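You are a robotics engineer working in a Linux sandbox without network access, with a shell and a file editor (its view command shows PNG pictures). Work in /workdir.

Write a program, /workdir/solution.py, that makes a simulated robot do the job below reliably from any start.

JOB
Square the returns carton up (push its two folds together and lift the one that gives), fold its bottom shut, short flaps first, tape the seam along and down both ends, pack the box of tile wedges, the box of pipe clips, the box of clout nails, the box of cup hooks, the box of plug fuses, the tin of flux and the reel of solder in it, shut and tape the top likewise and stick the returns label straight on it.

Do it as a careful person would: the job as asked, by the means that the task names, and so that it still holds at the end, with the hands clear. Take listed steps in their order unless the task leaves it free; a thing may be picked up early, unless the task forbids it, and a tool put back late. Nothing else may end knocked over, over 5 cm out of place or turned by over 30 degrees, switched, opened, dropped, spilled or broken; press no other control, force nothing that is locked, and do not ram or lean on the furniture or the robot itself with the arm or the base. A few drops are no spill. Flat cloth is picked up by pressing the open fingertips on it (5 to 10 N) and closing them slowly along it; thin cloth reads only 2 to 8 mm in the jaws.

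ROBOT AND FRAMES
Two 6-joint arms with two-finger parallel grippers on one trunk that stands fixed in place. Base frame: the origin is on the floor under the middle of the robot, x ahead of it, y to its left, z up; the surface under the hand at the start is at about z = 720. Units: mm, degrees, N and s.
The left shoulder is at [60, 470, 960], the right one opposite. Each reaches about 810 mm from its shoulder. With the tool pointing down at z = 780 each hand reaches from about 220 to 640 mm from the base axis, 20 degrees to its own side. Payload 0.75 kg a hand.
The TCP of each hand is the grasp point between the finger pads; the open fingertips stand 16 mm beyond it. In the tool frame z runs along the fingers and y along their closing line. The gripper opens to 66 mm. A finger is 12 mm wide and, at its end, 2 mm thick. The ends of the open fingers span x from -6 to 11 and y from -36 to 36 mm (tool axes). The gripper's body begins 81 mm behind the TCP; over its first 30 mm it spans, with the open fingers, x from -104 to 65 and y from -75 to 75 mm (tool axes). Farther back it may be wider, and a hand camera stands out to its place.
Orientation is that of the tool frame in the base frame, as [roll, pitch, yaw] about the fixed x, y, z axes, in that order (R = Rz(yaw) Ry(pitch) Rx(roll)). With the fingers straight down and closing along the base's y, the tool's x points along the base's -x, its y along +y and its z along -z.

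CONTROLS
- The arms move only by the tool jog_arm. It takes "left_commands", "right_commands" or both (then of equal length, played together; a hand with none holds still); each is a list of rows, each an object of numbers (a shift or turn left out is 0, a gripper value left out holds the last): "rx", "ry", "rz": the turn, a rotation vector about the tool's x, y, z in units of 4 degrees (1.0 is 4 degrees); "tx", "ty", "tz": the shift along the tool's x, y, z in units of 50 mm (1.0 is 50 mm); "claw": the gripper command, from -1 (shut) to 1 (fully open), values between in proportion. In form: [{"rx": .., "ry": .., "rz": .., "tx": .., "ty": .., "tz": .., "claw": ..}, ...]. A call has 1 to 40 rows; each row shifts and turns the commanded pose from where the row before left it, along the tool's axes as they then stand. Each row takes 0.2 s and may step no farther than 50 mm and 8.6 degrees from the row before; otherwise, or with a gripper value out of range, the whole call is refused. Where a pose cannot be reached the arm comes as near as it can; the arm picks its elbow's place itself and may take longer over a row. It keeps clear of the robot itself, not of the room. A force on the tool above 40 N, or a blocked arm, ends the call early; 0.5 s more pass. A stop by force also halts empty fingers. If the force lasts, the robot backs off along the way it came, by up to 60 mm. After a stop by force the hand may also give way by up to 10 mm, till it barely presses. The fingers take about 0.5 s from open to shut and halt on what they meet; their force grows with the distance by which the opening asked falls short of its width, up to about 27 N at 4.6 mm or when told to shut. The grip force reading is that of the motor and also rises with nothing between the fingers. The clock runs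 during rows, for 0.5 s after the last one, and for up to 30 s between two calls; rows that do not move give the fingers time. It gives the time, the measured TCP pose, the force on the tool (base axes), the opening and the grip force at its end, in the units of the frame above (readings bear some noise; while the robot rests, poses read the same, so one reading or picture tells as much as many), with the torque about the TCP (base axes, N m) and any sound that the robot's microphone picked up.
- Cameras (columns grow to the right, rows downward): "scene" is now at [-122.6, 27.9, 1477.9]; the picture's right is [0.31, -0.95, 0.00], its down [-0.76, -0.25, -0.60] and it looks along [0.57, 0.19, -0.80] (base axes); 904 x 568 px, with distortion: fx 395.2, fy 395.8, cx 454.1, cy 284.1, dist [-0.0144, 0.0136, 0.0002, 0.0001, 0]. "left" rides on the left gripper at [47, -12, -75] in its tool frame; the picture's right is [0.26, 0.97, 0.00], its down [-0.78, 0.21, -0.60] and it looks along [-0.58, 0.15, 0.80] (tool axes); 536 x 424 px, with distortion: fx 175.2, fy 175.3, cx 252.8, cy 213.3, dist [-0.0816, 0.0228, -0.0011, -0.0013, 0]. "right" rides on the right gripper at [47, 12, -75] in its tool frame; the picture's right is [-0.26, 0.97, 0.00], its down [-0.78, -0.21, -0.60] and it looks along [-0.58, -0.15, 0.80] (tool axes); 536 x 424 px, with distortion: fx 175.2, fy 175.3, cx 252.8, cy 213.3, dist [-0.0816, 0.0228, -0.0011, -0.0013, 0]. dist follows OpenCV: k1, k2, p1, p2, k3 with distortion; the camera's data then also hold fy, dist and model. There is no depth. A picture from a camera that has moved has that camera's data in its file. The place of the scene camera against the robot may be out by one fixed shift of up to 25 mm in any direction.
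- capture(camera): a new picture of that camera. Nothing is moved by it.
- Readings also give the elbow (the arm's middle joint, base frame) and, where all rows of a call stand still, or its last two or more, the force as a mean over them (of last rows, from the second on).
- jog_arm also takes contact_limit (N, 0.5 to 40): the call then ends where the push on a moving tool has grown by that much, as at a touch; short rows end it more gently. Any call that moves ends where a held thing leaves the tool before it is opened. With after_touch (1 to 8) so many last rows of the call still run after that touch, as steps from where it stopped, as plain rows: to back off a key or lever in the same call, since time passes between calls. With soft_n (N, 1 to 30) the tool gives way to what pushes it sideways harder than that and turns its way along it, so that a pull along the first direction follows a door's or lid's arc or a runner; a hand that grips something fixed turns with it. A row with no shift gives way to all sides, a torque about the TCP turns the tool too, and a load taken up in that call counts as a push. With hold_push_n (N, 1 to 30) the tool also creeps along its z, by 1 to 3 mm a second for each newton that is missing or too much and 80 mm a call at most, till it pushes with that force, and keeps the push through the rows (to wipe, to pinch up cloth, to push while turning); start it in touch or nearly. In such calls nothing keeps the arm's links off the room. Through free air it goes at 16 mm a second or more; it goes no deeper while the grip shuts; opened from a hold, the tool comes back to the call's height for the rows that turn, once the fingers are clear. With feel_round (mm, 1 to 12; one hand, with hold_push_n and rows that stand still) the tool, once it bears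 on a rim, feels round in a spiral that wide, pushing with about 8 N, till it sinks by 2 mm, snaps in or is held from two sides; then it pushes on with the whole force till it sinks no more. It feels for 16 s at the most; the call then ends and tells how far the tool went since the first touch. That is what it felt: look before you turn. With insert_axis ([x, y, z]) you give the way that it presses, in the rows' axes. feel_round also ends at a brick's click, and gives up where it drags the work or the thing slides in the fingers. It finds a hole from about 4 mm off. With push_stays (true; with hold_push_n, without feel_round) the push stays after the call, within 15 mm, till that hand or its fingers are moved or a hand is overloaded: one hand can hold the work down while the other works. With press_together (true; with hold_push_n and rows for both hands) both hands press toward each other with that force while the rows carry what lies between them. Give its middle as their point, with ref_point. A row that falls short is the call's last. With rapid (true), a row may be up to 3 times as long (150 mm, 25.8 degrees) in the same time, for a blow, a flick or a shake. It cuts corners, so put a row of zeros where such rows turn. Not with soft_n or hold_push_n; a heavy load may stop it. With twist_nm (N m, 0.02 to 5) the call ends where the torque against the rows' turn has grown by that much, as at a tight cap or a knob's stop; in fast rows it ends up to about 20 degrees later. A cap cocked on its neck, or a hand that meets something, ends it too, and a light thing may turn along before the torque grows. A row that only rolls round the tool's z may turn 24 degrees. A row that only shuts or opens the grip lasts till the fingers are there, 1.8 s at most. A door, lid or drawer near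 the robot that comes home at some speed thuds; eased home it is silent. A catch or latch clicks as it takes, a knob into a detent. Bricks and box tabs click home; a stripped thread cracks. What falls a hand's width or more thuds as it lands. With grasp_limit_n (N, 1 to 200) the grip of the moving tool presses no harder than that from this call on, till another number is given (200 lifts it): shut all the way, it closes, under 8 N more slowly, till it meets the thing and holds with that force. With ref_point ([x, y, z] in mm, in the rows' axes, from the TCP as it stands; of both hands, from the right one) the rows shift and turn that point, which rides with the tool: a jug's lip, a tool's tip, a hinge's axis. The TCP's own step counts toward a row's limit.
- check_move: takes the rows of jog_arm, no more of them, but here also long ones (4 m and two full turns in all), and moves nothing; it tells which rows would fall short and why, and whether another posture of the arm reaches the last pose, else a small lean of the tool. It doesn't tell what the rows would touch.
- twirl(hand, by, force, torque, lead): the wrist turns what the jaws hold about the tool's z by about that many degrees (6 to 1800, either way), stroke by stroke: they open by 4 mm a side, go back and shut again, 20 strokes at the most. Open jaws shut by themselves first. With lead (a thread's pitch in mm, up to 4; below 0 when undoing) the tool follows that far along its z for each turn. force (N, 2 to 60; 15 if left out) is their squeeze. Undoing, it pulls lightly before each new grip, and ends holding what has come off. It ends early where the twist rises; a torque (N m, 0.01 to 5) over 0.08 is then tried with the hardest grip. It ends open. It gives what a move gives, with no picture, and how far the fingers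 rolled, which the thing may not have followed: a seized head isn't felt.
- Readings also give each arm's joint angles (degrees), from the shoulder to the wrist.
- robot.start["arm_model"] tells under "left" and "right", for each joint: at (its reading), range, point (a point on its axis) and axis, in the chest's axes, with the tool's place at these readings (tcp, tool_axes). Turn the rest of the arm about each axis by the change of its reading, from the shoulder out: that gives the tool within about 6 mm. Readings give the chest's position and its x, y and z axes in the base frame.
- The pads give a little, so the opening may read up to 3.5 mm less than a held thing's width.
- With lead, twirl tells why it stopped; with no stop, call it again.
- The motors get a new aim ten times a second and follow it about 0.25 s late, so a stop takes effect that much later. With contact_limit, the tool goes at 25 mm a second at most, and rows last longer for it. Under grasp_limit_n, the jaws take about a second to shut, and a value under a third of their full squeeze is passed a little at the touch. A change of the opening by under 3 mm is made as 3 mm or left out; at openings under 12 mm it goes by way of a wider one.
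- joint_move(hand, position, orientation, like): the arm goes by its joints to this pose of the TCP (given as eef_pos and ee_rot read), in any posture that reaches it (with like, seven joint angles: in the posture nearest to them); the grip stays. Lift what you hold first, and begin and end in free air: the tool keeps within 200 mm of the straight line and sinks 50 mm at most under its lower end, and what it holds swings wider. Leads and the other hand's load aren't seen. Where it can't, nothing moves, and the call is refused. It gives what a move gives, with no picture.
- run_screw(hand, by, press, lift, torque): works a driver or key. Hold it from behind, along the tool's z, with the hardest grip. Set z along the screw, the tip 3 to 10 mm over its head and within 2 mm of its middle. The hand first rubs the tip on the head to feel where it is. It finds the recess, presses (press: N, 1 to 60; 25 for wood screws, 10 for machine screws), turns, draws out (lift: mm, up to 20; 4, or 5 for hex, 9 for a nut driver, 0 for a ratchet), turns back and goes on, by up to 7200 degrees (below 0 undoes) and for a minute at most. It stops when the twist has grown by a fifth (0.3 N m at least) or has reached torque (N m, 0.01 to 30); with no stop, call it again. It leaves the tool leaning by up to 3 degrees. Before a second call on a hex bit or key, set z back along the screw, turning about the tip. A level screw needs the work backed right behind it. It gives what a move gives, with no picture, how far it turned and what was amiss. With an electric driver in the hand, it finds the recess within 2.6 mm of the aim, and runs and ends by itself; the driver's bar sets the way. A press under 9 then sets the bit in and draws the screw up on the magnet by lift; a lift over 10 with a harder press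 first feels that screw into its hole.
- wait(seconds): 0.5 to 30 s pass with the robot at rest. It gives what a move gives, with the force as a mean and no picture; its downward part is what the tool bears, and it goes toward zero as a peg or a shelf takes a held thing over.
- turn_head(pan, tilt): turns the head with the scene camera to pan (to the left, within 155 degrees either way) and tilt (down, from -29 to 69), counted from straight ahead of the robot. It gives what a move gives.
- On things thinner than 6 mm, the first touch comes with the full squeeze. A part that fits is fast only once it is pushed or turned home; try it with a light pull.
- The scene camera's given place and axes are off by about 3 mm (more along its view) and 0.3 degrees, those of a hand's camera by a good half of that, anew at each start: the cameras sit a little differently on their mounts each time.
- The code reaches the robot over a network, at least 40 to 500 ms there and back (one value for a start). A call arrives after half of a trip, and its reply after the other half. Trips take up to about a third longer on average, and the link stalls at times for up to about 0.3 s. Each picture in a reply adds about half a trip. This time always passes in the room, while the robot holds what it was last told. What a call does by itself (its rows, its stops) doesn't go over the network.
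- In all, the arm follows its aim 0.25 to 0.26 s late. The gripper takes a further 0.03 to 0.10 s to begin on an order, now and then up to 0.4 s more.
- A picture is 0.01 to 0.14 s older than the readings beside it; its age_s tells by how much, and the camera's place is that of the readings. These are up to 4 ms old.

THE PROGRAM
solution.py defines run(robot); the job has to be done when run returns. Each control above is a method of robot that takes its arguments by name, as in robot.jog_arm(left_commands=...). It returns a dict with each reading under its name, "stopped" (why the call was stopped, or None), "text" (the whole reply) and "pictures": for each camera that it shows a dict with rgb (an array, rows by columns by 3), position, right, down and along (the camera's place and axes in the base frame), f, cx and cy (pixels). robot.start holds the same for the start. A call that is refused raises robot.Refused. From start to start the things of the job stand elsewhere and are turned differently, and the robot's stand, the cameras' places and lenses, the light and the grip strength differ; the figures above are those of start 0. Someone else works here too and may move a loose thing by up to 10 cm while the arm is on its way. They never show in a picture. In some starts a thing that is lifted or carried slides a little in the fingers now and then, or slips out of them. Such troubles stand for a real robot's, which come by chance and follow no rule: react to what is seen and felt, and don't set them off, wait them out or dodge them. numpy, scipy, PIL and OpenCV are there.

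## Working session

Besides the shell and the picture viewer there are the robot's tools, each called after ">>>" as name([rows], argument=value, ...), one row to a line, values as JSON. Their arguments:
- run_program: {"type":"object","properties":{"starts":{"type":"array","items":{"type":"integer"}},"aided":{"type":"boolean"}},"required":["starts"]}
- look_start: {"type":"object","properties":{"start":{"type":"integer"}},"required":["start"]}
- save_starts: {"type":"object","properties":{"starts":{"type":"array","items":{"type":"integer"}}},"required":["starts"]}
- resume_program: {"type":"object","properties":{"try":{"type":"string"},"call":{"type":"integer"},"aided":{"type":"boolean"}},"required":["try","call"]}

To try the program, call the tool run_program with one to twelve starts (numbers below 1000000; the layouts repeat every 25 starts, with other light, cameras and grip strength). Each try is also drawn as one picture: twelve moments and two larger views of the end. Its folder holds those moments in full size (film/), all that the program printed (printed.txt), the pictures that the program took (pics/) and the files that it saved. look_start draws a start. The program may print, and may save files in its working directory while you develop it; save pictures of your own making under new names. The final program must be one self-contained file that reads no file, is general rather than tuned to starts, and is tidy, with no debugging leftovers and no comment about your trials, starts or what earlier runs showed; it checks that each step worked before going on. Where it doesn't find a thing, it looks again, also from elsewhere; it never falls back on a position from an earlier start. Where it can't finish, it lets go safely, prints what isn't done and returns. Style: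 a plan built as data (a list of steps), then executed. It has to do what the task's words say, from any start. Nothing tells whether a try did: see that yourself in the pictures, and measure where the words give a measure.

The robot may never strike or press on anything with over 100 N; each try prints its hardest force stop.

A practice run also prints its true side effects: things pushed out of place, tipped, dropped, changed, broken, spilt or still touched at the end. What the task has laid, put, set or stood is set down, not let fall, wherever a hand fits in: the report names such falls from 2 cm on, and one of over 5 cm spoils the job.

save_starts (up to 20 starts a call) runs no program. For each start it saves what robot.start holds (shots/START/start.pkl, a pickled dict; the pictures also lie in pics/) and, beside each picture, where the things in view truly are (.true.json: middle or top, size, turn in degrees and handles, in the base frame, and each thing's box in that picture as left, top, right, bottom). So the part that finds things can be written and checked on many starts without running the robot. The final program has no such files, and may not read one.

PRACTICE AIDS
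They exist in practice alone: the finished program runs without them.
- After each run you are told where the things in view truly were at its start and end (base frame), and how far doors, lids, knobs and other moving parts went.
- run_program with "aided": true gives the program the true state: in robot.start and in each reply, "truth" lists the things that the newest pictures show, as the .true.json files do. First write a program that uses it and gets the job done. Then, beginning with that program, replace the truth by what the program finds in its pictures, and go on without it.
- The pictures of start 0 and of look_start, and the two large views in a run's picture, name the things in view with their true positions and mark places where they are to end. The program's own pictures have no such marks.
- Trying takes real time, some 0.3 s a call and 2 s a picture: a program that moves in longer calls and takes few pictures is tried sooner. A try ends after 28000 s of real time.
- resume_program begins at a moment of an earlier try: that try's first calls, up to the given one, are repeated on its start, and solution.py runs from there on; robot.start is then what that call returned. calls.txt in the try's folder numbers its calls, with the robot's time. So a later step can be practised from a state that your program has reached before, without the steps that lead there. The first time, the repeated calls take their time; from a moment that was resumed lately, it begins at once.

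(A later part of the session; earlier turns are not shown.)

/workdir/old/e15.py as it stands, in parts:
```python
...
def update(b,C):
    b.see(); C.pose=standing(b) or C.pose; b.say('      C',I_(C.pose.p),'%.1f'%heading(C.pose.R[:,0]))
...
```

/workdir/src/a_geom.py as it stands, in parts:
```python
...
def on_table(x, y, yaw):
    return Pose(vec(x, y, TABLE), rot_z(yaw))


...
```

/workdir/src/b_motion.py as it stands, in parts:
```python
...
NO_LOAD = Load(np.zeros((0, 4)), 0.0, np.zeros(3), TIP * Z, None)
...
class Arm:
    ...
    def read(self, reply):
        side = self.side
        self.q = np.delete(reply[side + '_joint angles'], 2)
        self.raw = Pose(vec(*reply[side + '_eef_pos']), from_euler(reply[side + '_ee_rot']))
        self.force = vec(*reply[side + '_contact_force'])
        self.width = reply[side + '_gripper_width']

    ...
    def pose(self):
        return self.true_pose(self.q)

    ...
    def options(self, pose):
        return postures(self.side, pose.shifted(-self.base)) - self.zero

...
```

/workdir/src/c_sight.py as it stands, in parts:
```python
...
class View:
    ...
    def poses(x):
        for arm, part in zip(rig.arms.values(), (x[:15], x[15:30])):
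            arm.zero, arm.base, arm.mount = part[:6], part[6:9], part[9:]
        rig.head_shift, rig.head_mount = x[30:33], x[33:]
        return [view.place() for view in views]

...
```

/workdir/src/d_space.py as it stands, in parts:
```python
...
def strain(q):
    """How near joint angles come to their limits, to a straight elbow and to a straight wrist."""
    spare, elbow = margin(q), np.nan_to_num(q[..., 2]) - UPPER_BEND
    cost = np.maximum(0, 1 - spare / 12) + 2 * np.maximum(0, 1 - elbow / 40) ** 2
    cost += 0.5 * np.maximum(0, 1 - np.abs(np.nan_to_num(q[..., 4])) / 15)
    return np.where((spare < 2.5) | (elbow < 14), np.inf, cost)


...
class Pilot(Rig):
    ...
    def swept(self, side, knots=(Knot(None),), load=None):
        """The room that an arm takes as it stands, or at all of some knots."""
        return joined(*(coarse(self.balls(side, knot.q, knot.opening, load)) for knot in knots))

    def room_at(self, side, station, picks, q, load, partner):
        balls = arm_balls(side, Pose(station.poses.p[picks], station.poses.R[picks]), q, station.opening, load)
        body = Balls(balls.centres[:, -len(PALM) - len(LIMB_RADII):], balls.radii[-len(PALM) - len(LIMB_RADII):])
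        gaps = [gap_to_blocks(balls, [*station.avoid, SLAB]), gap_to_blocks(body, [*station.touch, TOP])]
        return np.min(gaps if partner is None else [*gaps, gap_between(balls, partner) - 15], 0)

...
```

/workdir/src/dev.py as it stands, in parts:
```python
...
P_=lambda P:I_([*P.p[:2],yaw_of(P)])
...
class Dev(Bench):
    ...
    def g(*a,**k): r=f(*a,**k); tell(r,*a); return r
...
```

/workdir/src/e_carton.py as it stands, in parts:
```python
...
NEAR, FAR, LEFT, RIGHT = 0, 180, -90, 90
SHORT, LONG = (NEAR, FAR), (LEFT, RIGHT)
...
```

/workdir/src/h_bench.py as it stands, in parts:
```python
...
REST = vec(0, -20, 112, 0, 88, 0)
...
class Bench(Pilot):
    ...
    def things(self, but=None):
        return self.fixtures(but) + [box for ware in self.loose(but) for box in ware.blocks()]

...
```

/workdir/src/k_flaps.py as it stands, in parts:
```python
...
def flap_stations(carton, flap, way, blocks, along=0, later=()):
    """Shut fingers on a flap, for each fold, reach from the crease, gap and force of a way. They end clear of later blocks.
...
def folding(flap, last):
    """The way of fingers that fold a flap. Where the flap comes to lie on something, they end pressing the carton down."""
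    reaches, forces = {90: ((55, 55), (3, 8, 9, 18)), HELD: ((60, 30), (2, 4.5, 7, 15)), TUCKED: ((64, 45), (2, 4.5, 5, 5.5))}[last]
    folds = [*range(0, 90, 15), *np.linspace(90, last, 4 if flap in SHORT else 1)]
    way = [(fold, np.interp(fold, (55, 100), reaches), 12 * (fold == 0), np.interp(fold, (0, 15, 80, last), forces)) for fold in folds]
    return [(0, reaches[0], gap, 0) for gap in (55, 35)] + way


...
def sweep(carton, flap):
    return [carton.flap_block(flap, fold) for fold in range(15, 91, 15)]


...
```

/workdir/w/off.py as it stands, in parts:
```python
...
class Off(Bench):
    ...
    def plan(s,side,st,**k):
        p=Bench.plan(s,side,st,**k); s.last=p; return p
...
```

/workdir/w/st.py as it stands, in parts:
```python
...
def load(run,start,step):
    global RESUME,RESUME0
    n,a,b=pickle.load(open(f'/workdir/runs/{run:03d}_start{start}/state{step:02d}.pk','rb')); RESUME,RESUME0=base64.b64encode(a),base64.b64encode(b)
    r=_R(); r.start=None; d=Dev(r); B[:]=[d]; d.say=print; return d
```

```bash
cd /workdir; cat src/z_plan.py src/e_carton.py src/dev.py; cat w/b.sh w/st.py w/off.py; ls runs | tail -5; ls runs/094*; tail -30 runs/094*/log.txt
```

```text
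# ---------------------------------------------------------------- the plan

Step = namedtuple('Step', 'words act check tries', defaults=(3,))
PLAN = [
    Step('find the things', survey, check_survey),
    Step('clear the working room', clear_table, check_cleared),
    Step('lay the flat carton where it can open', lay_out, check_laid_out, 4),
    Step('square the carton up', square, check_square, 4),
    Step('stand it bottom up', stand, partial(check_site, number=0)),
    Step('fold the bottom shut', fold_bottom, check_flaps),
    Step('tape the bottom', tape, check_tape, 4),
    Step('turn the carton over', turn_over, partial(check_site, number=1)),
    *(Step(f'pack the {row[0]}', partial(pack, number=i), partial(check_packed, number=i), 5) for i, row in enumerate(WARES)),
    Step('slide the carton clear of the robot', keep_site, partial(check_site, number=2)),
    Step('fold the top shut', fold_top, check_flaps),
    Step('tape the top', tape, check_tape, 4),
    Step('stick the label on', stick_label, check_label),
    Step('press the label down', press_label, check_label_straight, 2),
    Step('leave the tape gun in its place', settle_gun, check_gun),
]


def back_out(bench, side):
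    """Takes a hand out of touch: the gun straight up, anything else back the way it came."""
    arm = bench.arms[side]
    if arm.held and arm.width < arm.held.width - 8:
        arm.held.thing.near = arm.pose.p
        arm.load, arm.held = NO_LOAD, None
    if not arm.held and arm.load is not LABEL_LOAD and arm.opening == SHUT and arm.width > 1.5:
        bench.grip(**{side: min(arm.width + 16, OPEN)})
    apart = np.array([np.abs(q - arm.aim).sum() for q in arm.trail or [arm.aim]])
    trail = arm.trail[:1 + np.argmax(apart < apart.min() + 3)]
    if arm.load is GUN_LOAD:
        bench.move(10, right=arm.goal.shifted(max(0, 1000 - arm.goal.p[2], 40) * Z))
    elif len(trail) > 1:
        bench.follow(14, **{side: [Knot(q) for q in trail[::-1]]})


def recover(bench):
    """Gets both hands free and empty after something has gone wrong."""
    for side in sorted(SIDES[::-1], key=lambda side: bench.arms[side].held is not None) * 3:
        with suppress(Trouble, bench.robot.Refused):
            back_out(bench, side)
            if bench.arms[side].held:
                put_back(bench, side)
            bench.rest(side)


def carry_out(bench, step):
    """Does a step and checks it, again if need be. Tells whether it worked."""
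    for _ in range(step.tries):
        try:
            step.act(bench)
            step.check(bench)
            return True
        except (Trouble, bench.robot.Refused) as trouble:
            print(f'{step.words}: {trouble}')
            recover(bench)
    return False


def lower(bench, side):
    """Sets what a hand holds down on the nearest free spot of the table."""
    arm = bench.arms[side]
    thing, tool, home, width = arm.held
    for shift in sorted(family(range(-150, 151, 30), range(-150, 151, 30), (0,)), key=norm)[1:]:
        footprint = joined(*(ground(box, 5) for box in thing.blocks(home.shifted(shift))))
        inside = np.all((footprint.centres[:, :2] > bench.low) & (footprint.centres[:, :2] < bench.high))
        if inside and gap_to_blocks(footprint, bench.obstacles()) > 0:
            arm.held = Held(thing, tool.shifted(shift), home.shifted(shift), width)
            with suppress(OutOfReach):
                return put_back(bench, side)


def give_up(bench):
    """Lets go of whatever a hand still has, low over where it came from, and takes the hands clear."""
    recover(bench)
    with suppress(Trouble, bench.robot.Refused):
        if bench.right.load is LABEL_LOAD:
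            return_label(bench)
        for side, arm in bench.arms.items():
            if arm.held:
                lower(bench, side)
    recover(bench)


def run(robot):
    bench = Bench(robot)
    for number, step in enumerate(PLAN):
        if not carry_out(bench, step):
            give_up(bench)
            print('Not done:', '; '.join(later.words for later in PLAN[number:]))
            return
    print('The job is done.')


# ---------------------------------------------------------------- the carton

HALF_LENGTH, HALF_WIDTH, BOARD, FLAP = 122.0, 87.0, 4.0, 86.0
BOTTOM_UP, UPRIGHT = 189.0, 105.0
NEAR, FAR, LEFT, RIGHT = 0, 180, -90, 90
SHORT, LONG = (NEAR, FAR), (LEFT, RIGHT)
HALF_TUBE = 137.0


class Tube:
    """The carton lying open-ended on a long wall. Its pose lies under that wall's middle, with x away from the robot.

    The short walls rise by an angle from the right: 0 is flat and 90 square."""

    def __init__(self, pose, angle):
        self.pose, self.angle = pose, angle

    def hull(self):
        c, s = cos_sin(self.angle)
        return block(self.pose, (-HALF_TUBE, -122 - 170 * max(c, 0), 0), (HALF_TUBE, 122 - 170 * min(c, 0), 10 + 168 * s))


class Carton:
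    """The standing carton. Its pose lies on the table under its middle, with x along the seam and toward the robot.

    An upper flap is named by the heading of its wall in those axes. Its fold is 0 upright and 90 shut."""

    def __init__(self, pose, top):
        self.pose, self.top = pose, top
        self.folds = dict.fromkeys(SHORT + LONG, 0.0)

    def hinge(self, flap):
        """Axes in the middle of a flap's crease: x outward, z up."""
        out, height = (HALF_LENGTH, self.top - 6) if flap in SHORT else (HALF_WIDTH, self.top - 2)
        return self.pose @ Pose(rot_z(flap) @ vec(out, 0, height), rot_z(flap))

    def flap(self, flap, fold):
        """Axes of a folded flap: x out of its outer face, z from the crease to its edge."""
        return self.hinge(flap) @ turned(rot_y(-fold))

    def flap_block(self, flap, fold=None):
        half = HALF_WIDTH - 4 if flap in SHORT else HALF_LENGTH - 1
        return block(self.flap(flap, self.folds[flap] if fold is None else fold), (-2, -half, 0), (2, half, FLAP))

    def walls(self):
        return [block(self.hinge(flap), (-2, -half, -self.top), (2, half, 0))
                for flaps, half in ((SHORT, HALF_WIDTH), (LONG, HALF_LENGTH)) for flap in flaps]

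    def blocks(self, but=()):
        return self.walls() + [self.flap_block(flap) for flap in self.folds if flap not in but]

    def body(self, above=0):
        return block(self.pose, (-HALF_LENGTH - 2, -HALF_WIDTH - 2, 0), (HALF_LENGTH + 2, HALF_WIDTH + 2, self.top + above))

    def hull(self):
        return self.body(max(FLAP * max(cos_sin(fold)[0], 0) for fold in self.folds.values()))

# ======== DEV ONLY
import pickle,base64,time,traceback,io,sys
I_=lambda v:','.join('%d'%round(x) for x in v)
P_=lambda P:I_([*P.p[:2],yaw_of(P)])
def getcal(s): return [s.left.zero,s.left.base,s.left.mount,s.right.zero,s.right.base,s.right.mount,s.head_shift,s.head_mount]
class PK(pickle.Pickler):
    def persistent_id(s,o):
        if isinstance(o,type) and globals().get(o.__name__) is o and o.__module__==Pose.__module__: return o.__name__
        if isinstance(o,Thing): return 'thing:'+o.name
        if isinstance(o,Load):
            for n in('NO_LOAD','GUN_LOAD','LABEL_LOAD'):
                if o is globals()[n]: return n
class UPK(pickle.Unpickler):
    def persistent_load(s,n): return type('F',(),{'__new__':lambda *a:None}) if n=='Fit' else s.things[n[6:]] if n.startswith('thing:') else globals()[n]
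class Dev(Bench):
    def __init__(s,robot):
        s.n=0; s.snd=[]; s.log=open('log.txt','w'); s.T={}; s.last=robot.start; s.tag=''; s.first=0
        if not RESUME: Bench.__init__(s,robot); return
        class R: start=None
        u=UPK(io.BytesIO(base64.b64decode(RESUME))); last=pickle.load(io.BytesIO(base64.b64decode(RESUME0))); R.start=last; Bench.__init__(s,R); s.robot=robot
        u.things={t.name:t for t in(s.gun,s.label,*s.wares)}; st=u.load()
        for h in SIDES: s.arms[h].__dict__.update(st['arms'][h].__dict__)
        for n,d in st['things'].items(): u.things[n].__dict__.update(d)
        s.__dict__.update(st['own']); s.last=last
    def keep(s,i):
        s.first=i; skip=('robot','log','arms','left','right','wares','gun','label','last','lastfit')
        st=dict(arms=s.arms,things={t.name:{k:v for k,v in t.__dict__.items() if k in('pose','slot','last')} for t in(s.gun,s.label,*s.wares)},own={k:v for k,v in s.__dict__.items() if k not in skip})
        f=io.BytesIO(); PK(f).dump(st); pickle.dump((s.n,f.getvalue(),pickle.dumps(s.plain())),open(f'state{i:02d}.pk','wb'))
    def plain(s): return {k:v for k,v in s.last.items() if k not in('pictures','truth','arm_model')}
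    def say(s,*a): print(*a,file=s.log,flush=True)
    def call(s,control,**k):
        s.n+=1
        try: r=Bench.call(s,control,**k)
        except s.robot.Refused as e: s.say('   REFUSED',control,str(e)[:200]); raise
        if 'left_eef_pos' in r: s.last=r
        s.snd+=['SHORT '+v[:6]+v[-32:] for k_,v in r.items() if 'out of reach' in k_]
        if r.get('heard'): s.snd.append('heard:'+r['heard'][:60])
        if control=='capture':
            for t in r.get('truth') or []: s.T[t['name']]=dict(t,seen=s.n)
            c=k['camera']; pickle.dump(dict(cal=getcal(s),pic=r['pictures'][c],truth=r.get('truth'),read=s.plain(),whites=dict(s.whites)),open(f'c{s.n:03d}_{c}.pkl','wb'))
            o=[]
            for n,t in s.T.items():
                if t['seen']!=s.n or c!='scene': continue
                if n=='returns carton': o.append(f"C {I_(t['centre'])} y{t['yaw']:.0f} t{t['tilt']}")
                elif 'now' in t: o.append(''.join(w[0] for w in n.split()[2:])+f"={t['now']:.0f}")
            s.say(f'   [{s.n}{c[0]}]',*sorted(o))
        return r
    def show(s,hs):
        snd,s.snd=s.snd,[]; f=sys._getframe(2)
        while f.f_code.co_name in('play','follow','tread','move','approach','reach_for','retreat','grip'): f=f.f_back
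        s.say(s.n,s.tag or f.f_code.co_name,*[f"{h[0].upper()} {I_(a.pose.p)} e {I_(a.pose.p-a.goal.p)} r{a.pose.angle_to(a.goal):.0f}{' Q'+I_(a.q-a.aim) if np.abs(a.q-a.aim).max()>8 else ''} F {I_(a.force)} w{a.width:.0f}" for h in hs for a in [s.arms[h]]],*snd); s.tag=''
    def play(s,rows,tries=3):
        try: Bench.play(s,rows,tries)
        except Trouble as e: s.say('   TROUBLE',str(e)[:150]); s.show(list(rows)); raise
        s.show(list(rows))
    def grip(s,**k): Bench.grip(s,**k); s.tag='grip'; s.show(list(k))
    def true(s,th):
        t=s.T.get('red tape gun' if th is s.gun else th.name)
        if not t or not th.pose: return ''
        P=on_table(*t['handles'][0][:2],t['yaw']) if th is s.gun else on_table(*t['centre'][:2],t['yaw']+90*(th is s.label))
        return 'err '+I_([*(th.pose.p-P.p)[:2],wrap(yaw_of(th.pose)-yaw_of(P),1 if getattr(th,'round',0) else 180)])
    def sight(s,*a,**k): s.lastfit=Bench.sight(s,*a,**k); return s.lastfit
    def check_from_hand(s,th,side):
        was=th.pose
        try: Bench.check_from_hand(s,th,side)
        finally: s.say('   hand sees',th.name,'q%.2f'%s.lastfit.quality,P_(was),'->',P_(s.lastfit.pose),s.true(th))
    def find(s,th,views):
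        ok=Bench.find(s,th,views); s.say('   find',th.name,len(views),ok and P_(th.pose)+' q%.2f'%s.lastfit.quality,s.true(th)); return ok
    def sight_carton(s,*a,**k): f=Bench.sight_carton(s,*a,**k); s.say('   carton',P_(s.carton.pose),'->',P_(f.pose),I_(f.shape),'q%.2f'%f.quality); return f
def _wrap(name,tell):
    f=globals()[name]
    def g(*a,**k): r=f(*a,**k); tell(r,*a); return r
    globals()[name]=g
B=[]
_wrap('tape_cover',lambda r,*a:B[0].say('   cover %.2f'%r))
_wrap('stuck_label',lambda r,*a:B[0].say('   label',I_([*B[0].carton.pose.local(r.pose.p)[:2],wrap(yaw_of(r.pose)-yaw_of(B[0].carton.pose),180)]),'q%.2f'%r.quality))
_wrap('calibrate',lambda r,*a:B[0].say('   calibrated',r))
_wrap('sight_tube',lambda r,b:b.say('   tube',P_(b.carton.pose),'%.0f'%b.carton.angle))
def run(robot):
    b=Dev(robot); B[:]=[b]; globals()['print']=lambda *a,**k:(__import__('builtins').print(*a,**k),k or b.say('!!',*a))
    try:
        for i,step in list(enumerate(PLAN))[b.first:LAST+1]:
            b.keep(i); b.say(f"== {i} {step.words} n={b.n} t={b.last.get('t',0):.0f} cpu={time.process_time():.0f}")
            if ONCE: step=step._replace(tries=ONCE)
            if not carry_out(b,step): print('FAILED at',i); give_up(b); return
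        b.keep(i+1); b.say(f"== end n={b.n} t={b.last.get('t',0):.0f} cpu={time.process_time():.0f}"); print('done')
    except Exception: b.say(traceback.format_exc()[-900:]); print('CRASH',traceback.format_exc()[-200:])
_wrap('feel_table',lambda r,b,p:b.say('   felt',p.side,np.round(b.arms[p.side].base,1)))
def resync(b):
    for a in b.arms.values(): a.read(b.robot.start); a.restart(); a.opening=a.width if a.width>3 else 0
    b.rest()
#!/bin/bash
# b.sh LAST ONCE [RUNDIR STEP] : build a dev solution.py (stop after step LAST; ONCE=max tries or 0; resume at STEP)
cd /workdir
python3 - "$@" <<'Q'
import sys,pickle,base64,glob,os
a=b=''
if len(sys.argv)>3:
    d=sorted(glob.glob(f'runs/{sys.argv[3]}*'))[-1]; n,a,b=pickle.load(open(f'{d}/state{int(sys.argv[4]):02d}.pk','rb')); a,b=(base64.b64encode(x).decode() for x in(a,b)); print('resume',d[5:],'call',n)
src=''.join(open(f).read() for f in sorted(glob.glob('src/[a-z]_*.py')))+f'\nLAST,ONCE={sys.argv[1]},{sys.argv[2]}\nRESUME={a!r}\nRESUME0={b!r}\n'+open('src/dev.py').read()+(open(os.environ['EXP']).read() if os.environ.get('EXP') else '')
compile(src,'solution.py','exec'); open('solution.py','w').write(src)
Q
python3 - <<'Q'
import os,pickle,runpy
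os.chdir('/workdir/w/dry'); G=runpy.run_path('/workdir/solution.py')
class R: start=pickle.load(open('/workdir/shots/7/start.pkl','rb'))
G['Dev'](R)
Q
# load(run,start,step) -> Dev bench at that state (offline)
exec(open('/workdir/w/lib.py').read())
import base64
LAST=ONCE=0; RESUME=RESUME0=b''
os.chdir('/workdir/w/dry'); exec(open('/workdir/src/dev.py').read())
def load(run,start,step):
    global RESUME,RESUME0
    n,a,b=pickle.load(open(f'/workdir/runs/{run:03d}_start{start}/state{step:02d}.pk','rb')); RESUME,RESUME0=base64.b64encode(a),base64.b64encode(b)
    r=_R(); r.start=None; d=Dev(r); B[:]=[d]; d.say=print; return d
# offline run of the whole plan on a kinematic robot with perfect (noisy) sight: off.py STARTS [noise] [last step]
import sys,time,traceback,builtins
exec(open('/workdir/w/lay.py').read().split("if __name__")[0])
S7=pickle.load(open('/workdir/shots/7/start.pkl','rb'))
LAY=pickle.load(open('/workdir/w/layouts.pk','rb'))
class Fake:
    class Refused(Exception): pass
    start=S7
class Off(Bench):
    def call(s,control,**k): s.calls+=1; s.heard+='rip snap'; return {'stopped':None}
    def play(s,knots,tries=3):
        s.calls+=1; s.rows+=len(next(iter(knots.values()))); s.heard+='rip'
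        for side,run in knots.items():
            a=s.arms[side]; a.trail+=[k.q for k in run]; a.q=a.aim=a.order=run[-1].q; a.push=run[-1].push
            for k in run:
                if k.opening is not None: a.opening=k.opening
    def pin(s,side): s.arms[side].exact=True
    def grip(s,**k):
        for side,o in k.items():
            a=s.arms[side]; a.opening=a.width=o; tip=a.goal@(TIP*Z)
            if o==0:
                for w in s.loose():
                    if norm(w.pose.p-tip)<30: a.width=w.size[1]-2
                if s.gun.pose and norm(s.gun.pose@(60,0,7)-tip)<10: a.width=22
    def capture(s,c): s.pics+=1
    def review(s,*t):
        for w in s.wares:
            if not w.pose and not w.slot: w.pose=s.was.shifted(2*(w.near-s.was.p))
        s.look(); s.follow_carton(None)
    def follow_carton(s,v,shaped=False):
        c=s.carton
        if getattr(c,'seen',None) is not c.pose:
            if hasattr(c,'seen') or not isinstance(c,Tube): c.pose=c.pose@slid(*(s.rng.uniform(-1,1,3)*s.noise*(1,1,.35)))
            c.seen=c.pose
    def sight_carton(s,v,pose=None,shaped=False): return Fit(s.carton.pose,(53,53),1,1,1,1)
    def check_from_hand(s,t,side): s.pics+=1
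    def find(s,t,v): return False
    def sight(s,t,*a,**k): return Fit(t.pose,(),-1,1,1,1)
    def find_again(s,t,v): pass
    def plan(s,side,st,**k):
        p=Bench.plan(s,side,st,**k); s.last=p; return p
    def reach_for(s,*ps):
        s.worst=max(s.worst,*(p.cost for p in ps)); Bench.reach_for(s,*ps)
def survey_(b):
    L=LAY[b.start]; b.carton=Tube(on_table(*L['carton']),2); b.gun.pose=on_table(*L['gun']); b.label.pose=on_table(*L['label'])
    for w in b.wares: w.pose=on_table(*L[w.name])
    take_stock(b,np.tile([max(632,max(w.pose.p[0] for w in b.wares)+60,corners(b.carton.hull())[:,0].max()+40)+92.4,100,880],(40,1)))
def tape_cover(*a): return 1
def stuck_label(b): b.look(); return Fit(b.carton.pose@Pose(vec(0,40,105),np.eye(3)),(),1,1,1,1)
_convey,_drag=convey,drag
def convey(b,w,g,r):
    b.ev+=f"{'p' if isinstance(r,Slot) else 'T'}{b.wares.index(w)}{g.side[0]}{g.cost:.1f} "; _convey(b,w,g,r)
def drag(b,w,room):
    b.was=p=w.pose; r=_drag(b,w,room)
    if w.pose is not p: b.ev+=f'D{b.wares.index(w)} '
    return r
def one(start,noise=0,last=99,verbose=False):
    b=Off(Fake); b.start=start; b.calls=b.rows=b.pics=0; b.noise=noise; b.rng=np.random.default_rng(start+100*int(noise)); b.ev=''; t=time.process_time(); b.hist=[]
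    for i,st in enumerate(PLAN[:last+1]):
        b.worst=0; p0=b.carton and b.carton.pose
        try:
            (survey_ if i==0 else st.act)(b)
            if st.act is square: b.look(); b.follow_carton(None)
            elif i: st.check(b)
        except Trouble as e:
            b.ev+=f'FAIL[{i} {st.words}: {e}]'
            if verbose: traceback.print_exc()
            break
        if st.act is lay_out and b.carton.pose is not p0: b.ev+='K(%d,%d,%d) '%(*(b.carton.pose.p-p0.p)[:2],yaw_of(b.carton.pose)-yaw_of(p0))
        if b.worst>2.5 and 'pack' not in st.words: b.ev+=f'!{i}:{b.worst:.1f} '
        b.hist.append([w.pose for w in b.wares])
    print(start,b.ev,f'| {b.rows*.2+b.calls*.6:.0f}s {b.pics}pics cpu{time.process_time()-t:.0f}',flush=True); return b
if __name__=='__main__':
    starts=eval(sys.argv[1]); starts=[starts] if isinstance(starts,int) else list(starts); a=[float(sys.argv[2]) if len(sys.argv)>2 else 0,int(sys.argv[3]) if len(sys.argv)>3 else 99]
    if len(starts)==1: one(starts[0],*a,True)
    else:
        import multiprocessing as mp
        def job(s):
            try: one(s,*a)
            except Exception: print(s,traceback.format_exc()[-600:])
        with mp.Pool(2) as P: P.map(job,starts,1)
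090_start121
091_start121
092_start116
093_start116
094_start116
c108_scene.pkl
c113_scene.pkl
c115_scene.pkl
c117_scene.pkl
c119_scene.pkl
c121_scene.pkl
c123_scene.pkl
c125_scene.pkl
c127_scene.pkl
c129_scene.pkl
c136_scene.pkl
c141_scene.pkl
calls.txt
film
film.png
log.txt
pics
printed.txt
solution.py
state05.pk
124 fold_short_flaps L 364,-55,932 e 7,5,-4 r1 F 0,0,6 w0 R 490,-97,935 e -3,2,-2 r0 F -4,-4,4 w0
   [125s] C 456,6,856 y162 t90 bbf=-2 bw=92 fbf=-2 lbf=80 lw=88 rbf=80 rw=88
126 fold_short_flaps L 361,-53,922 e 7,6,0 r1 F 5,-8,3 w0 R 490,-96,918 e -6,4,-5 r1 F 0,1,5 w0
   [127s] C 455,6,856 y162 t90 bbf=-2 bw=92 fbf=-2 lbf=96 lw=88 rbf=91 rw=88
128 fold_short_flaps L 356,-52,909 e 7,6,0 r1 F 6,-8,4 w0 R 494,-96,904 e -7,5,-5 r1 F -2,2,3 w0
   [129s] C 455,5,856 y162 t90 bbf=-2 bw=92 fbf=-2 lbf=110 lw=88 rbf=106 rw=88
130 fold_short_flaps L 349,-56,909 e 1,2,0 r0 F -2,8,5 w0 R 498,-101,903 e -2,0,-6 r1 F 6,8,3 w0
131 fold_short_flaps L 334,-57,885 e -6,-2,-2 r1 F 0,6,2 w0 R 512,-104,884 e -1,1,-3 r0 F -9,-4,2 w0
133 fold_bottom L 254,-28,984 e -2,0,1 r0 F 3,-7,1 w0 R 594,-132,977 e -2,3,-4 r0 F 9,6,1 w0
134 travel L 311,466,1049 e -2,0,-1 r0 F 3,1,0 w0
135 travel R 317,-473,1049 e 0,2,-2 r0 F 3,1,2 w0
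   [136s] C 456,3,856 y162 t90 bbf=-1 btf=1 bw=92 lbf=90 rbf=91
   carton 429,-81,164 -> 431,-78,162  q0.74
137 travel R 384,-213,950 e -3,2,-1 r0 F 0,0,1 w0
138 fold_bottom R 401,-170,949 e 0,1,-1 r0 F -3,-3,0 w0
!! fold the bottom shut: the left hand finds no room at [482. -20. 969.]
139 back_out R 386,-212,949 e -1,3,-1 r0 F 3,2,-1 w0
140 travel R 318,-474,1049 e 1,2,-2 r0 F 0,0,-3 w0
   [141s] C 458,7,856 y162 t90 bbf=-1 btf=1 bw=92 lbf=90 rbf=90
   carton 431,-78,162 -> 433,-74,162  q0.72
   carton 431,-78,162 -> 434,-74,162  q0.72
   carton 431,-78,162 -> 433,-74,162  q0.71
   carton 431,-78,162 -> 433,-73,162  q0.73
   carton 431,-78,162 -> 434,-74,162  q0.72
142 travel R 388,-208,949 e -1,2,-2 r0 F 0,1,2 w0
143 fold_bottom R 403,-166,951 e 0,1,0 r0 F -2,-4,0 w0
!! fold the bottom shut: the left hand finds no room at [484. -15. 969.]
144 back_out R 389,-208,950 e 0,3,-1 r0 F 3,2,-1 w0
145 travel R 318,-473,1050 e 1,2,-1 r0 F 0,0,-2 w0
!! FAILED at 5
```

```bash
cd /workdir; export OMP_NUM_THREADS=1 OPENBLAS_NUM_THREADS=1; cat > w/t40.py <<'E'
exec(open('/workdir/w/st.py').read())
b=load(94,116,5)
c=b.carton; c.pose=on_table(431,-78,162); c.folds.update(dict.fromkeys(SHORT,90))
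print(b.low,b.high,[ (g.pose.p.round(),g.half) for g in b.guards])
for w in b.wares: print(w.name,P_(w.pose))
b.left.aim=b.left.q=REST; b.right.aim=b.right.q=REST
backing=b.plan('right', flap_stations(c, RIGHT, [(0, 30, gap, 0) for gap in (45, 22, -1)], b.things()))
b.right.aim=b.right.q=backing.knots[-1].q; b.right.opening=0
way=folding(LEFT,90)
st=flap_stations(c,LEFT,way,b.things(),0,sweep(c,RIGHT))
for w,s in zip(way,st):
    q=b.left.options(s.poses).reshape(-1,6); own=(strain(q).reshape(2,-1)+s.cost).ravel(); live=np.flatnonzero(own<np.inf)
    n=len(s.poses.p); picks=np.unique(live%n)
    r=b.room_at('left',s,picks,q[picks],NO_LOAD,b.swept('right'))
    r2=b.room_at('left',s,picks,q[picks],NO_LOAD,None)
    print(np.round(w,1),s.poses.p[0].round(),len(live),(r>0).sum(),(r2>0).sum(),r.max().round(),r2.max().round())
try: print(b.plan('left',st,turn=15).cost)
except Trouble as e: print(e)
E
python3 w/t40.py; cat src/b_motion.py
```

```text
[ 294.73 -508.27] [786.04 417.61] [(array([875.,   0., 870.]), array([125.29, 600.  , 150.  ]))]
box of tile wedges 485,384,-11
box of pipe clips 467,291,88
box of clout nails 586,362,93
box of cup hooks 392,379,102
box of plug fuses 633,272,10
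tin of flux 568,213,64
reel of solder 667,320,142
[ 0 55 55  0] [503.  46. 970.] 504 258 258 56.0 56.0
[ 0 55 35  0] [497.  27. 970.] 486 234 234 36.0 36.0
[ 0. 55. 12.  3.] [490.   5. 970.] 54 4 4 15.0 15.0
[15. 55.  0.  8.] [482. -20. 969.] 40 1 1 3.0 3.0
[30.  55.   0.   8.2] [478. -33. 964.] 40 3 3 3.0 3.0
[45.  55.   0.   8.5] [474. -44. 956.] 390 184 184 50.0 50.0
[60.  55.   0.   8.7] [471. -53. 945.] 386 177 178 43.0 43.0
[75.  55.   0.   8.9] [469. -59. 933.] 382 173 173 35.0 35.0
[90. 55.  0. 18.] [468. -62. 919.] 244 81 81 25.0 25.0
the left hand finds no room at [482. -20. 969.]

# ---------------------------------------------------------------- moving the arms

STIFFNESS = vec(75, 265, 227, 80, 150, 12)
# How far each joint rests from its aim: by its load, by friction and by friction under load; and the doubt in that.
LAG = np.array([[0, 0.08, 0.04, 0.3, 0.15, 0], [0.12, 0.2, 0.1, 0.25, 0.2, 0.2], [0, 0.07, 0.09, 0, 0, 0]]).T
LAG_DOUBT = np.array([[0.01, 0.08, 0.06, 0.6, 0.5, 0.01], [0.08] * 6, [0.01, 0.03, 0.03, 0.01, 0.01, 0.01]]).T
OPEN, SHUT = 66.0, 0.0
NO_PUSH = np.zeros(3)
Way = namedtuple('Way', 'pose opening push', defaults=(None, NO_PUSH))
Knot = namedtuple('Knot', 'q opening push', defaults=(None, NO_PUSH))
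Load = namedtuple('Load', 'balls weight centre point up')
NO_LOAD = Load(np.zeros((0, 4)), 0.0, np.zeros(3), TIP * Z, None)


def gravity_torques(side, q):
    k = links(side, q)
    fore = unit(k.wrist - k.elbow)
    masses = [(0.8, (SHOULDER[side] + k.elbow) / 2, 2), (0.45, k.elbow + 120 * fore, 3),
              (0.35, k.wrist - 40 * fore, 4), (0.8, k.wrist + 85 * k.tool.R[:, 2], 6)]
    origins = [SHOULDER[side], SHOULDER[side], k.elbow, k.wrist, k.wrist, k.wrist]
    out = np.zeros(6)
    for mass, at, joints in masses:
        for i in range(joints):
            arm, axis = at - origins[i], k.axes[i]
            out[i] += 9.81e-3 * mass * (arm[0] * axis[1] - arm[1] * axis[0])
    return out


def lag_terms(side, q, drag):
    weight = gravity_torques(side, q)
    return np.column_stack([weight, -drag, -drag * np.abs(weight)])


def across(orders):
    """Joint aims of the arms (row, arm, joint), changed so that a wrist passes its straight posture in one pure step.

    Returns all but the first, each with the number of the row that it stems from."""
    orders[..., 4] = np.copysign(np.maximum(np.abs(orders[..., 4]), 2), orders[..., 4])
    out, stems = [], []
    for i, (a, b) in enumerate(zip(orders, orders[1:])):
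        passing = a[:, 4] * b[:, 4] < 0
        for end in (a, b) if passing.any() else ():
            out.append((a + b) / 2)
            out[-1][passing, 4] = np.copysign(2, end[passing, 4])
        out.append(b)
        stems += [i] * (len(out) - len(stems))
    return list(zip(out, stems))


class Arm:
    """One arm: turns true tool poses into commands and readings into true poses."""

    def __init__(self, side):
        self.side = side
        self.zero, self.base, self.mount = np.zeros(6), np.zeros(3), np.zeros(6)
        self.sent = self.order = self.aim = self.q = None
        self.lag, self.rests, self.exact = LAG.copy(), [], False
        self.load, self.borne, self.held, self.trail = NO_LOAD, 0.0, None, []
        self.drag, self.push, self.opening = np.zeros(6), np.zeros(3), OPEN

    def read(self, reply):
        side = self.side
        self.q = np.delete(reply[side + '_joint angles'], 2)
        self.raw = Pose(vec(*reply[side + '_eef_pos']), from_euler(reply[side + '_ee_rot']))
        self.force = vec(*reply[side + '_contact_force'])
        self.width = reply[side + '_gripper_width']

    def restart(self):
        """Takes the measured pose for the commanded one, as the robot does after a stop."""
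        self.sent, self.order, self.aim, self.exact = self.raw, self.q, self.q, False
        self.drag, self.push = np.zeros(6), np.zeros(3)

    def fall_short(self, before, after, text):
        """Works out what stays commanded when a row between two joint aims ends as a reply's text tells."""
        short = re.search(r'short by ([\d.]+)', text)
        length = norm(links(self.side, before).tool.p - links(self.side, after).tool.p) + 1e-6
        self.order = after + min(float(short.group(1)) / length if short else 0, 1) * (before - after)
        if short and abs(self.q[4]) < 5:
            self.order += (self.q[3] - self.order[3]) * vec(0, 0, 0, 1, 0, -1)
        self.sent, self.exact = links(self.side, self.order).tool, False

    def true_pose(self, q):
        return links(self.side, q + self.zero).tool.shifted(self.base)

    @property
    def pose(self):
        return self.true_pose(self.q)

    @property
    def goal(self):
        return self.true_pose(self.aim)

    def options(self, pose):
        return postures(self.side, pose.shifted(-self.base)) - self.zero

    def solve(self, pose, near):
        q = min(self.options(pose), key=lambda a: np.abs(a - near).sum())
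        if margin(q) < 1:
            raise OutOfReach(f'the {self.side} hand cannot reach {pose.p.round()}')
        return q

    def learn(self):
        """Refits the joints' lag to where the arm has come to rest in free air."""
        if self.borne or abs(self.q[4]) < 12 or self.q[2] < 35 or np.abs(self.q - self.order).max() > 4:
            return
        self.rests.append((lag_terms(self.side, self.q, self.drag), self.q - self.order))
        terms, errors = map(np.array, zip(*self.rests))
        for i in range(6):
            prior = (0.3 / LAG_DOUBT[i]) ** 2
            self.lag[i] = np.linalg.solve(terms[:, i].T @ terms[:, i] + np.diag(prior),
                                          terms[:, i].T @ errors[:, i] + prior * LAG[i])

    def head_for(self, knot):
        """The joint aims that make the soft joints stand at a knot while the tool bears its load and pushes."""
        self.drag = np.clip(self.drag + (knot.q - self.aim) / 0.4, -1, 1)
        self.aim, self.push = knot.q, knot.push
        self.borne += np.clip(self.load.weight - self.borne, -1.5, 1.5)
        R, lift = links(self.side, self.aim).tool.R, self.borne * Z
        torque = np.cross(R @ self.load.point, self.push) + np.cross(R @ self.load.centre, lift)
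        give = np.degrees(jacobian(self.side, self.aim).T @ np.append(self.push + lift, torque) / 1000 / STIFFNESS)
        order = self.aim + give - (self.lag * lag_terms(self.side, self.aim, self.drag)).sum(1)
        order[2] = max(order[2], UPPER_BEND + 6)
        return np.clip(order, LIMITS[:, 0] + 0.5, LIMITS[:, 1] - 0.5)

    def row(self, order, opening):
        """The row for jog_arm that leads on to the given joint aims."""
        delta = self.sent.inverse() @ links(self.side, order).tool
        turn = to_rotvec(delta.R)
        part = min(1, 49.5 / (norm(delta.p) + 1e-9), 8.55 / (norm(turn) + 1e-9))
        shift, turn = part * delta.p, part * turn
        self.sent, self.order = self.sent @ Pose(shift, from_rotvec(turn)), order
        row = dict(zip(('tx', 'ty', 'tz', 'rx', 'ry', 'rz'), [*(shift / 50).tolist(), *(turn / 4).tolist()]))
        if opening is not None:
            row['claw'], self.opening = claw(opening), opening
        return row


def slack(knots):
    """Knots that leave the jaws as they are and do not push."""
    return [Knot(knot.q) for knot in knots]


def moved(side, knots, shift):
    """Knots with the tool shifted a little."""
    def move(q):
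        slopes = jacobian(side, q) * np.repeat((1, 200), 3)[:, None]
        return q + np.degrees(np.linalg.solve(slopes.T @ slopes + 100 * np.eye(6), shift @ slopes[:3]))

    return [knot._replace(q=move(knot.q)) for knot in knots]


def claw(opening):
    return float(2 * opening / OPEN - 1)


class Rig:
    """The robot with both arms."""

    def __init__(self, robot):
        self.robot = robot
        self.arms = {side: Arm(side) for side in SIDES}
        self.left, self.right = self.arms['left'], self.arms['right']
        self.head_shift, self.head_mount, self.whites, self.heard = np.zeros(3), np.zeros(6), {}, ''
        for arm in self.arms.values():
            arm.read(robot.start)
            arm.restart()

    def call(self, control, **arguments):
        reply = getattr(self.robot, control)(**arguments)
        if 'left_eef_pos' in reply:
            for arm in self.arms.values():
                arm.read(reply)
        self.heard += reply.get('heard') or ''
        return reply

    def move(self, step=30, turn=6, **ways):
        """Takes one or both hands straight to a pose or Way each."""
        ways = {side: way if isinstance(way, Way) else Way(way) for side, way in ways.items()}
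        count = max(max(norm(way.pose.p - self.arms[side].goal.p) / 25, way.pose.angle_to(self.arms[side].goal) / 8, 1)
                    for side, way in ways.items())
        knots = {}
        for side, way in ways.items():
            arm = self.arms[side]
            knots[side] = [Knot(arm.aim)]
            for f in np.linspace(0, 1, math.ceil(count) + 1)[1:]:
                q = arm.solve(arm.goal.toward(way.pose, f), knots[side][-1].q)
                knots[side].append(Knot(q, way.opening, arm.push + f * (way.push - arm.push)))
        self.follow(step, turn, **{side: run[1:] for side, run in knots.items()})

    def follow(self, step=30, turn=6, **knots):
        """Takes one or both arms through Knots, side by side, at most step mm and turn degrees in a row."""
        rows = {side: [] for side in knots}
        last = {side: Knot(self.arms[side].aim, None, self.arms[side].push) for side in knots}
        for pair in zip(*knots.values()):
            target = dict(zip(knots, pair))
            count = max(self.rows_needed(side, last[side], knot, step, turn) for side, knot in target.items())
            for side, (q, opening, push) in target.items():
                rows[side] += [Knot(last[side].q + f * (q - last[side].q), opening,
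                                    last[side].push + f * (push - last[side].push)) for f in np.arange(1, count + 1) / count]
            last = target
        self.play(rows)

    @staticmethod
    def rows_needed(side, a, b, step, turn):
        poses = [links(side, q).tool for q in np.linspace(a.q, b.q, 5)]
        pace = max(max(norm(u.p - v.p) / step, u.angle_to(v) / turn) for u, v in zip(poses, poses[1:]))
        return math.ceil(max(4 * pace, np.abs(b.q - a.q).max() / 8, norm(b.push - a.push) / 5, 1) - 0.05)

    def play(self, knots, tries=3):
        """Sends one row for each knot. An arm that sticks at its straight wrist is bent through it from where it is."""
        arms = [self.arms[side] for side in knots]
        for arm in arms:
            arm.trail += [knot.q for knot in knots[arm.side]]
        orders = [[arm.order] + [arm.head_for(knot) for knot in knots[arm.side]] for arm in arms]
        rows = across(np.array(orders).swapaxes(0, 1))
        while rows:
            passed = [[arm.order for arm in arms]] + [order for order, _ in rows[:40]]
            reply = self.call('jog_arm', **{arm.side + '_commands': [arm.row(order[i], knots[arm.side][stem].opening)
                                                                    for order, stem in rows[:40]] for i, arm in enumerate(arms)})
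            short = {key.split()[0]: text for key, text in reply.items() if 'out of reach' in key}
            if reply['stopped']:
                for arm in arms:
                    arm.restart()
                raise Trouble(reply['stopped'])
            if not short:
                rows = rows[40:]
                continue
            number, tries = min(int(re.search(r'\d+', text).group()) for text in short.values()), tries - 1
            for arm, before, after in zip(arms, passed[number - 1], passed[number]):
                arm.fall_short(before, after, short.get(arm.side, ''))
            if not tries or any(abs(self.arms[side].q[4]) > 5 for side in short):
                for arm in arms:
                    arm.aim, arm.push = arm.q, NO_PUSH
                raise Trouble('an arm fell short at ' + ' and '.join(short.values()))
            through = np.array([arm.order for arm in arms])
            through[:, 4] = passed[number][:, 4]
            rows = [(through, rows[number - 1][1])] + rows[number - 1:]

    def pin(self, side):
        """Tells the robot an arm's present aim outright, so that it is known exactly again."""
        arm = self.arms[side]
        pose = links(side, arm.order).tool
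        self.call('joint_move', hand=side, position=pose.p.tolist(), orientation=to_euler(pose.R),
                  like=np.insert(arm.order, 2, 0).tolist())
        arm.sent, arm.exact = pose, True

    def grip(self, **openings):
        """Sets the jaws' openings while the hands stay as they are."""
        self.call('jog_arm', **{side + '_commands': [{'claw': claw(opening)}] for side, opening in openings.items()})
        for side, opening in openings.items():
            self.arms[side].opening = opening
```

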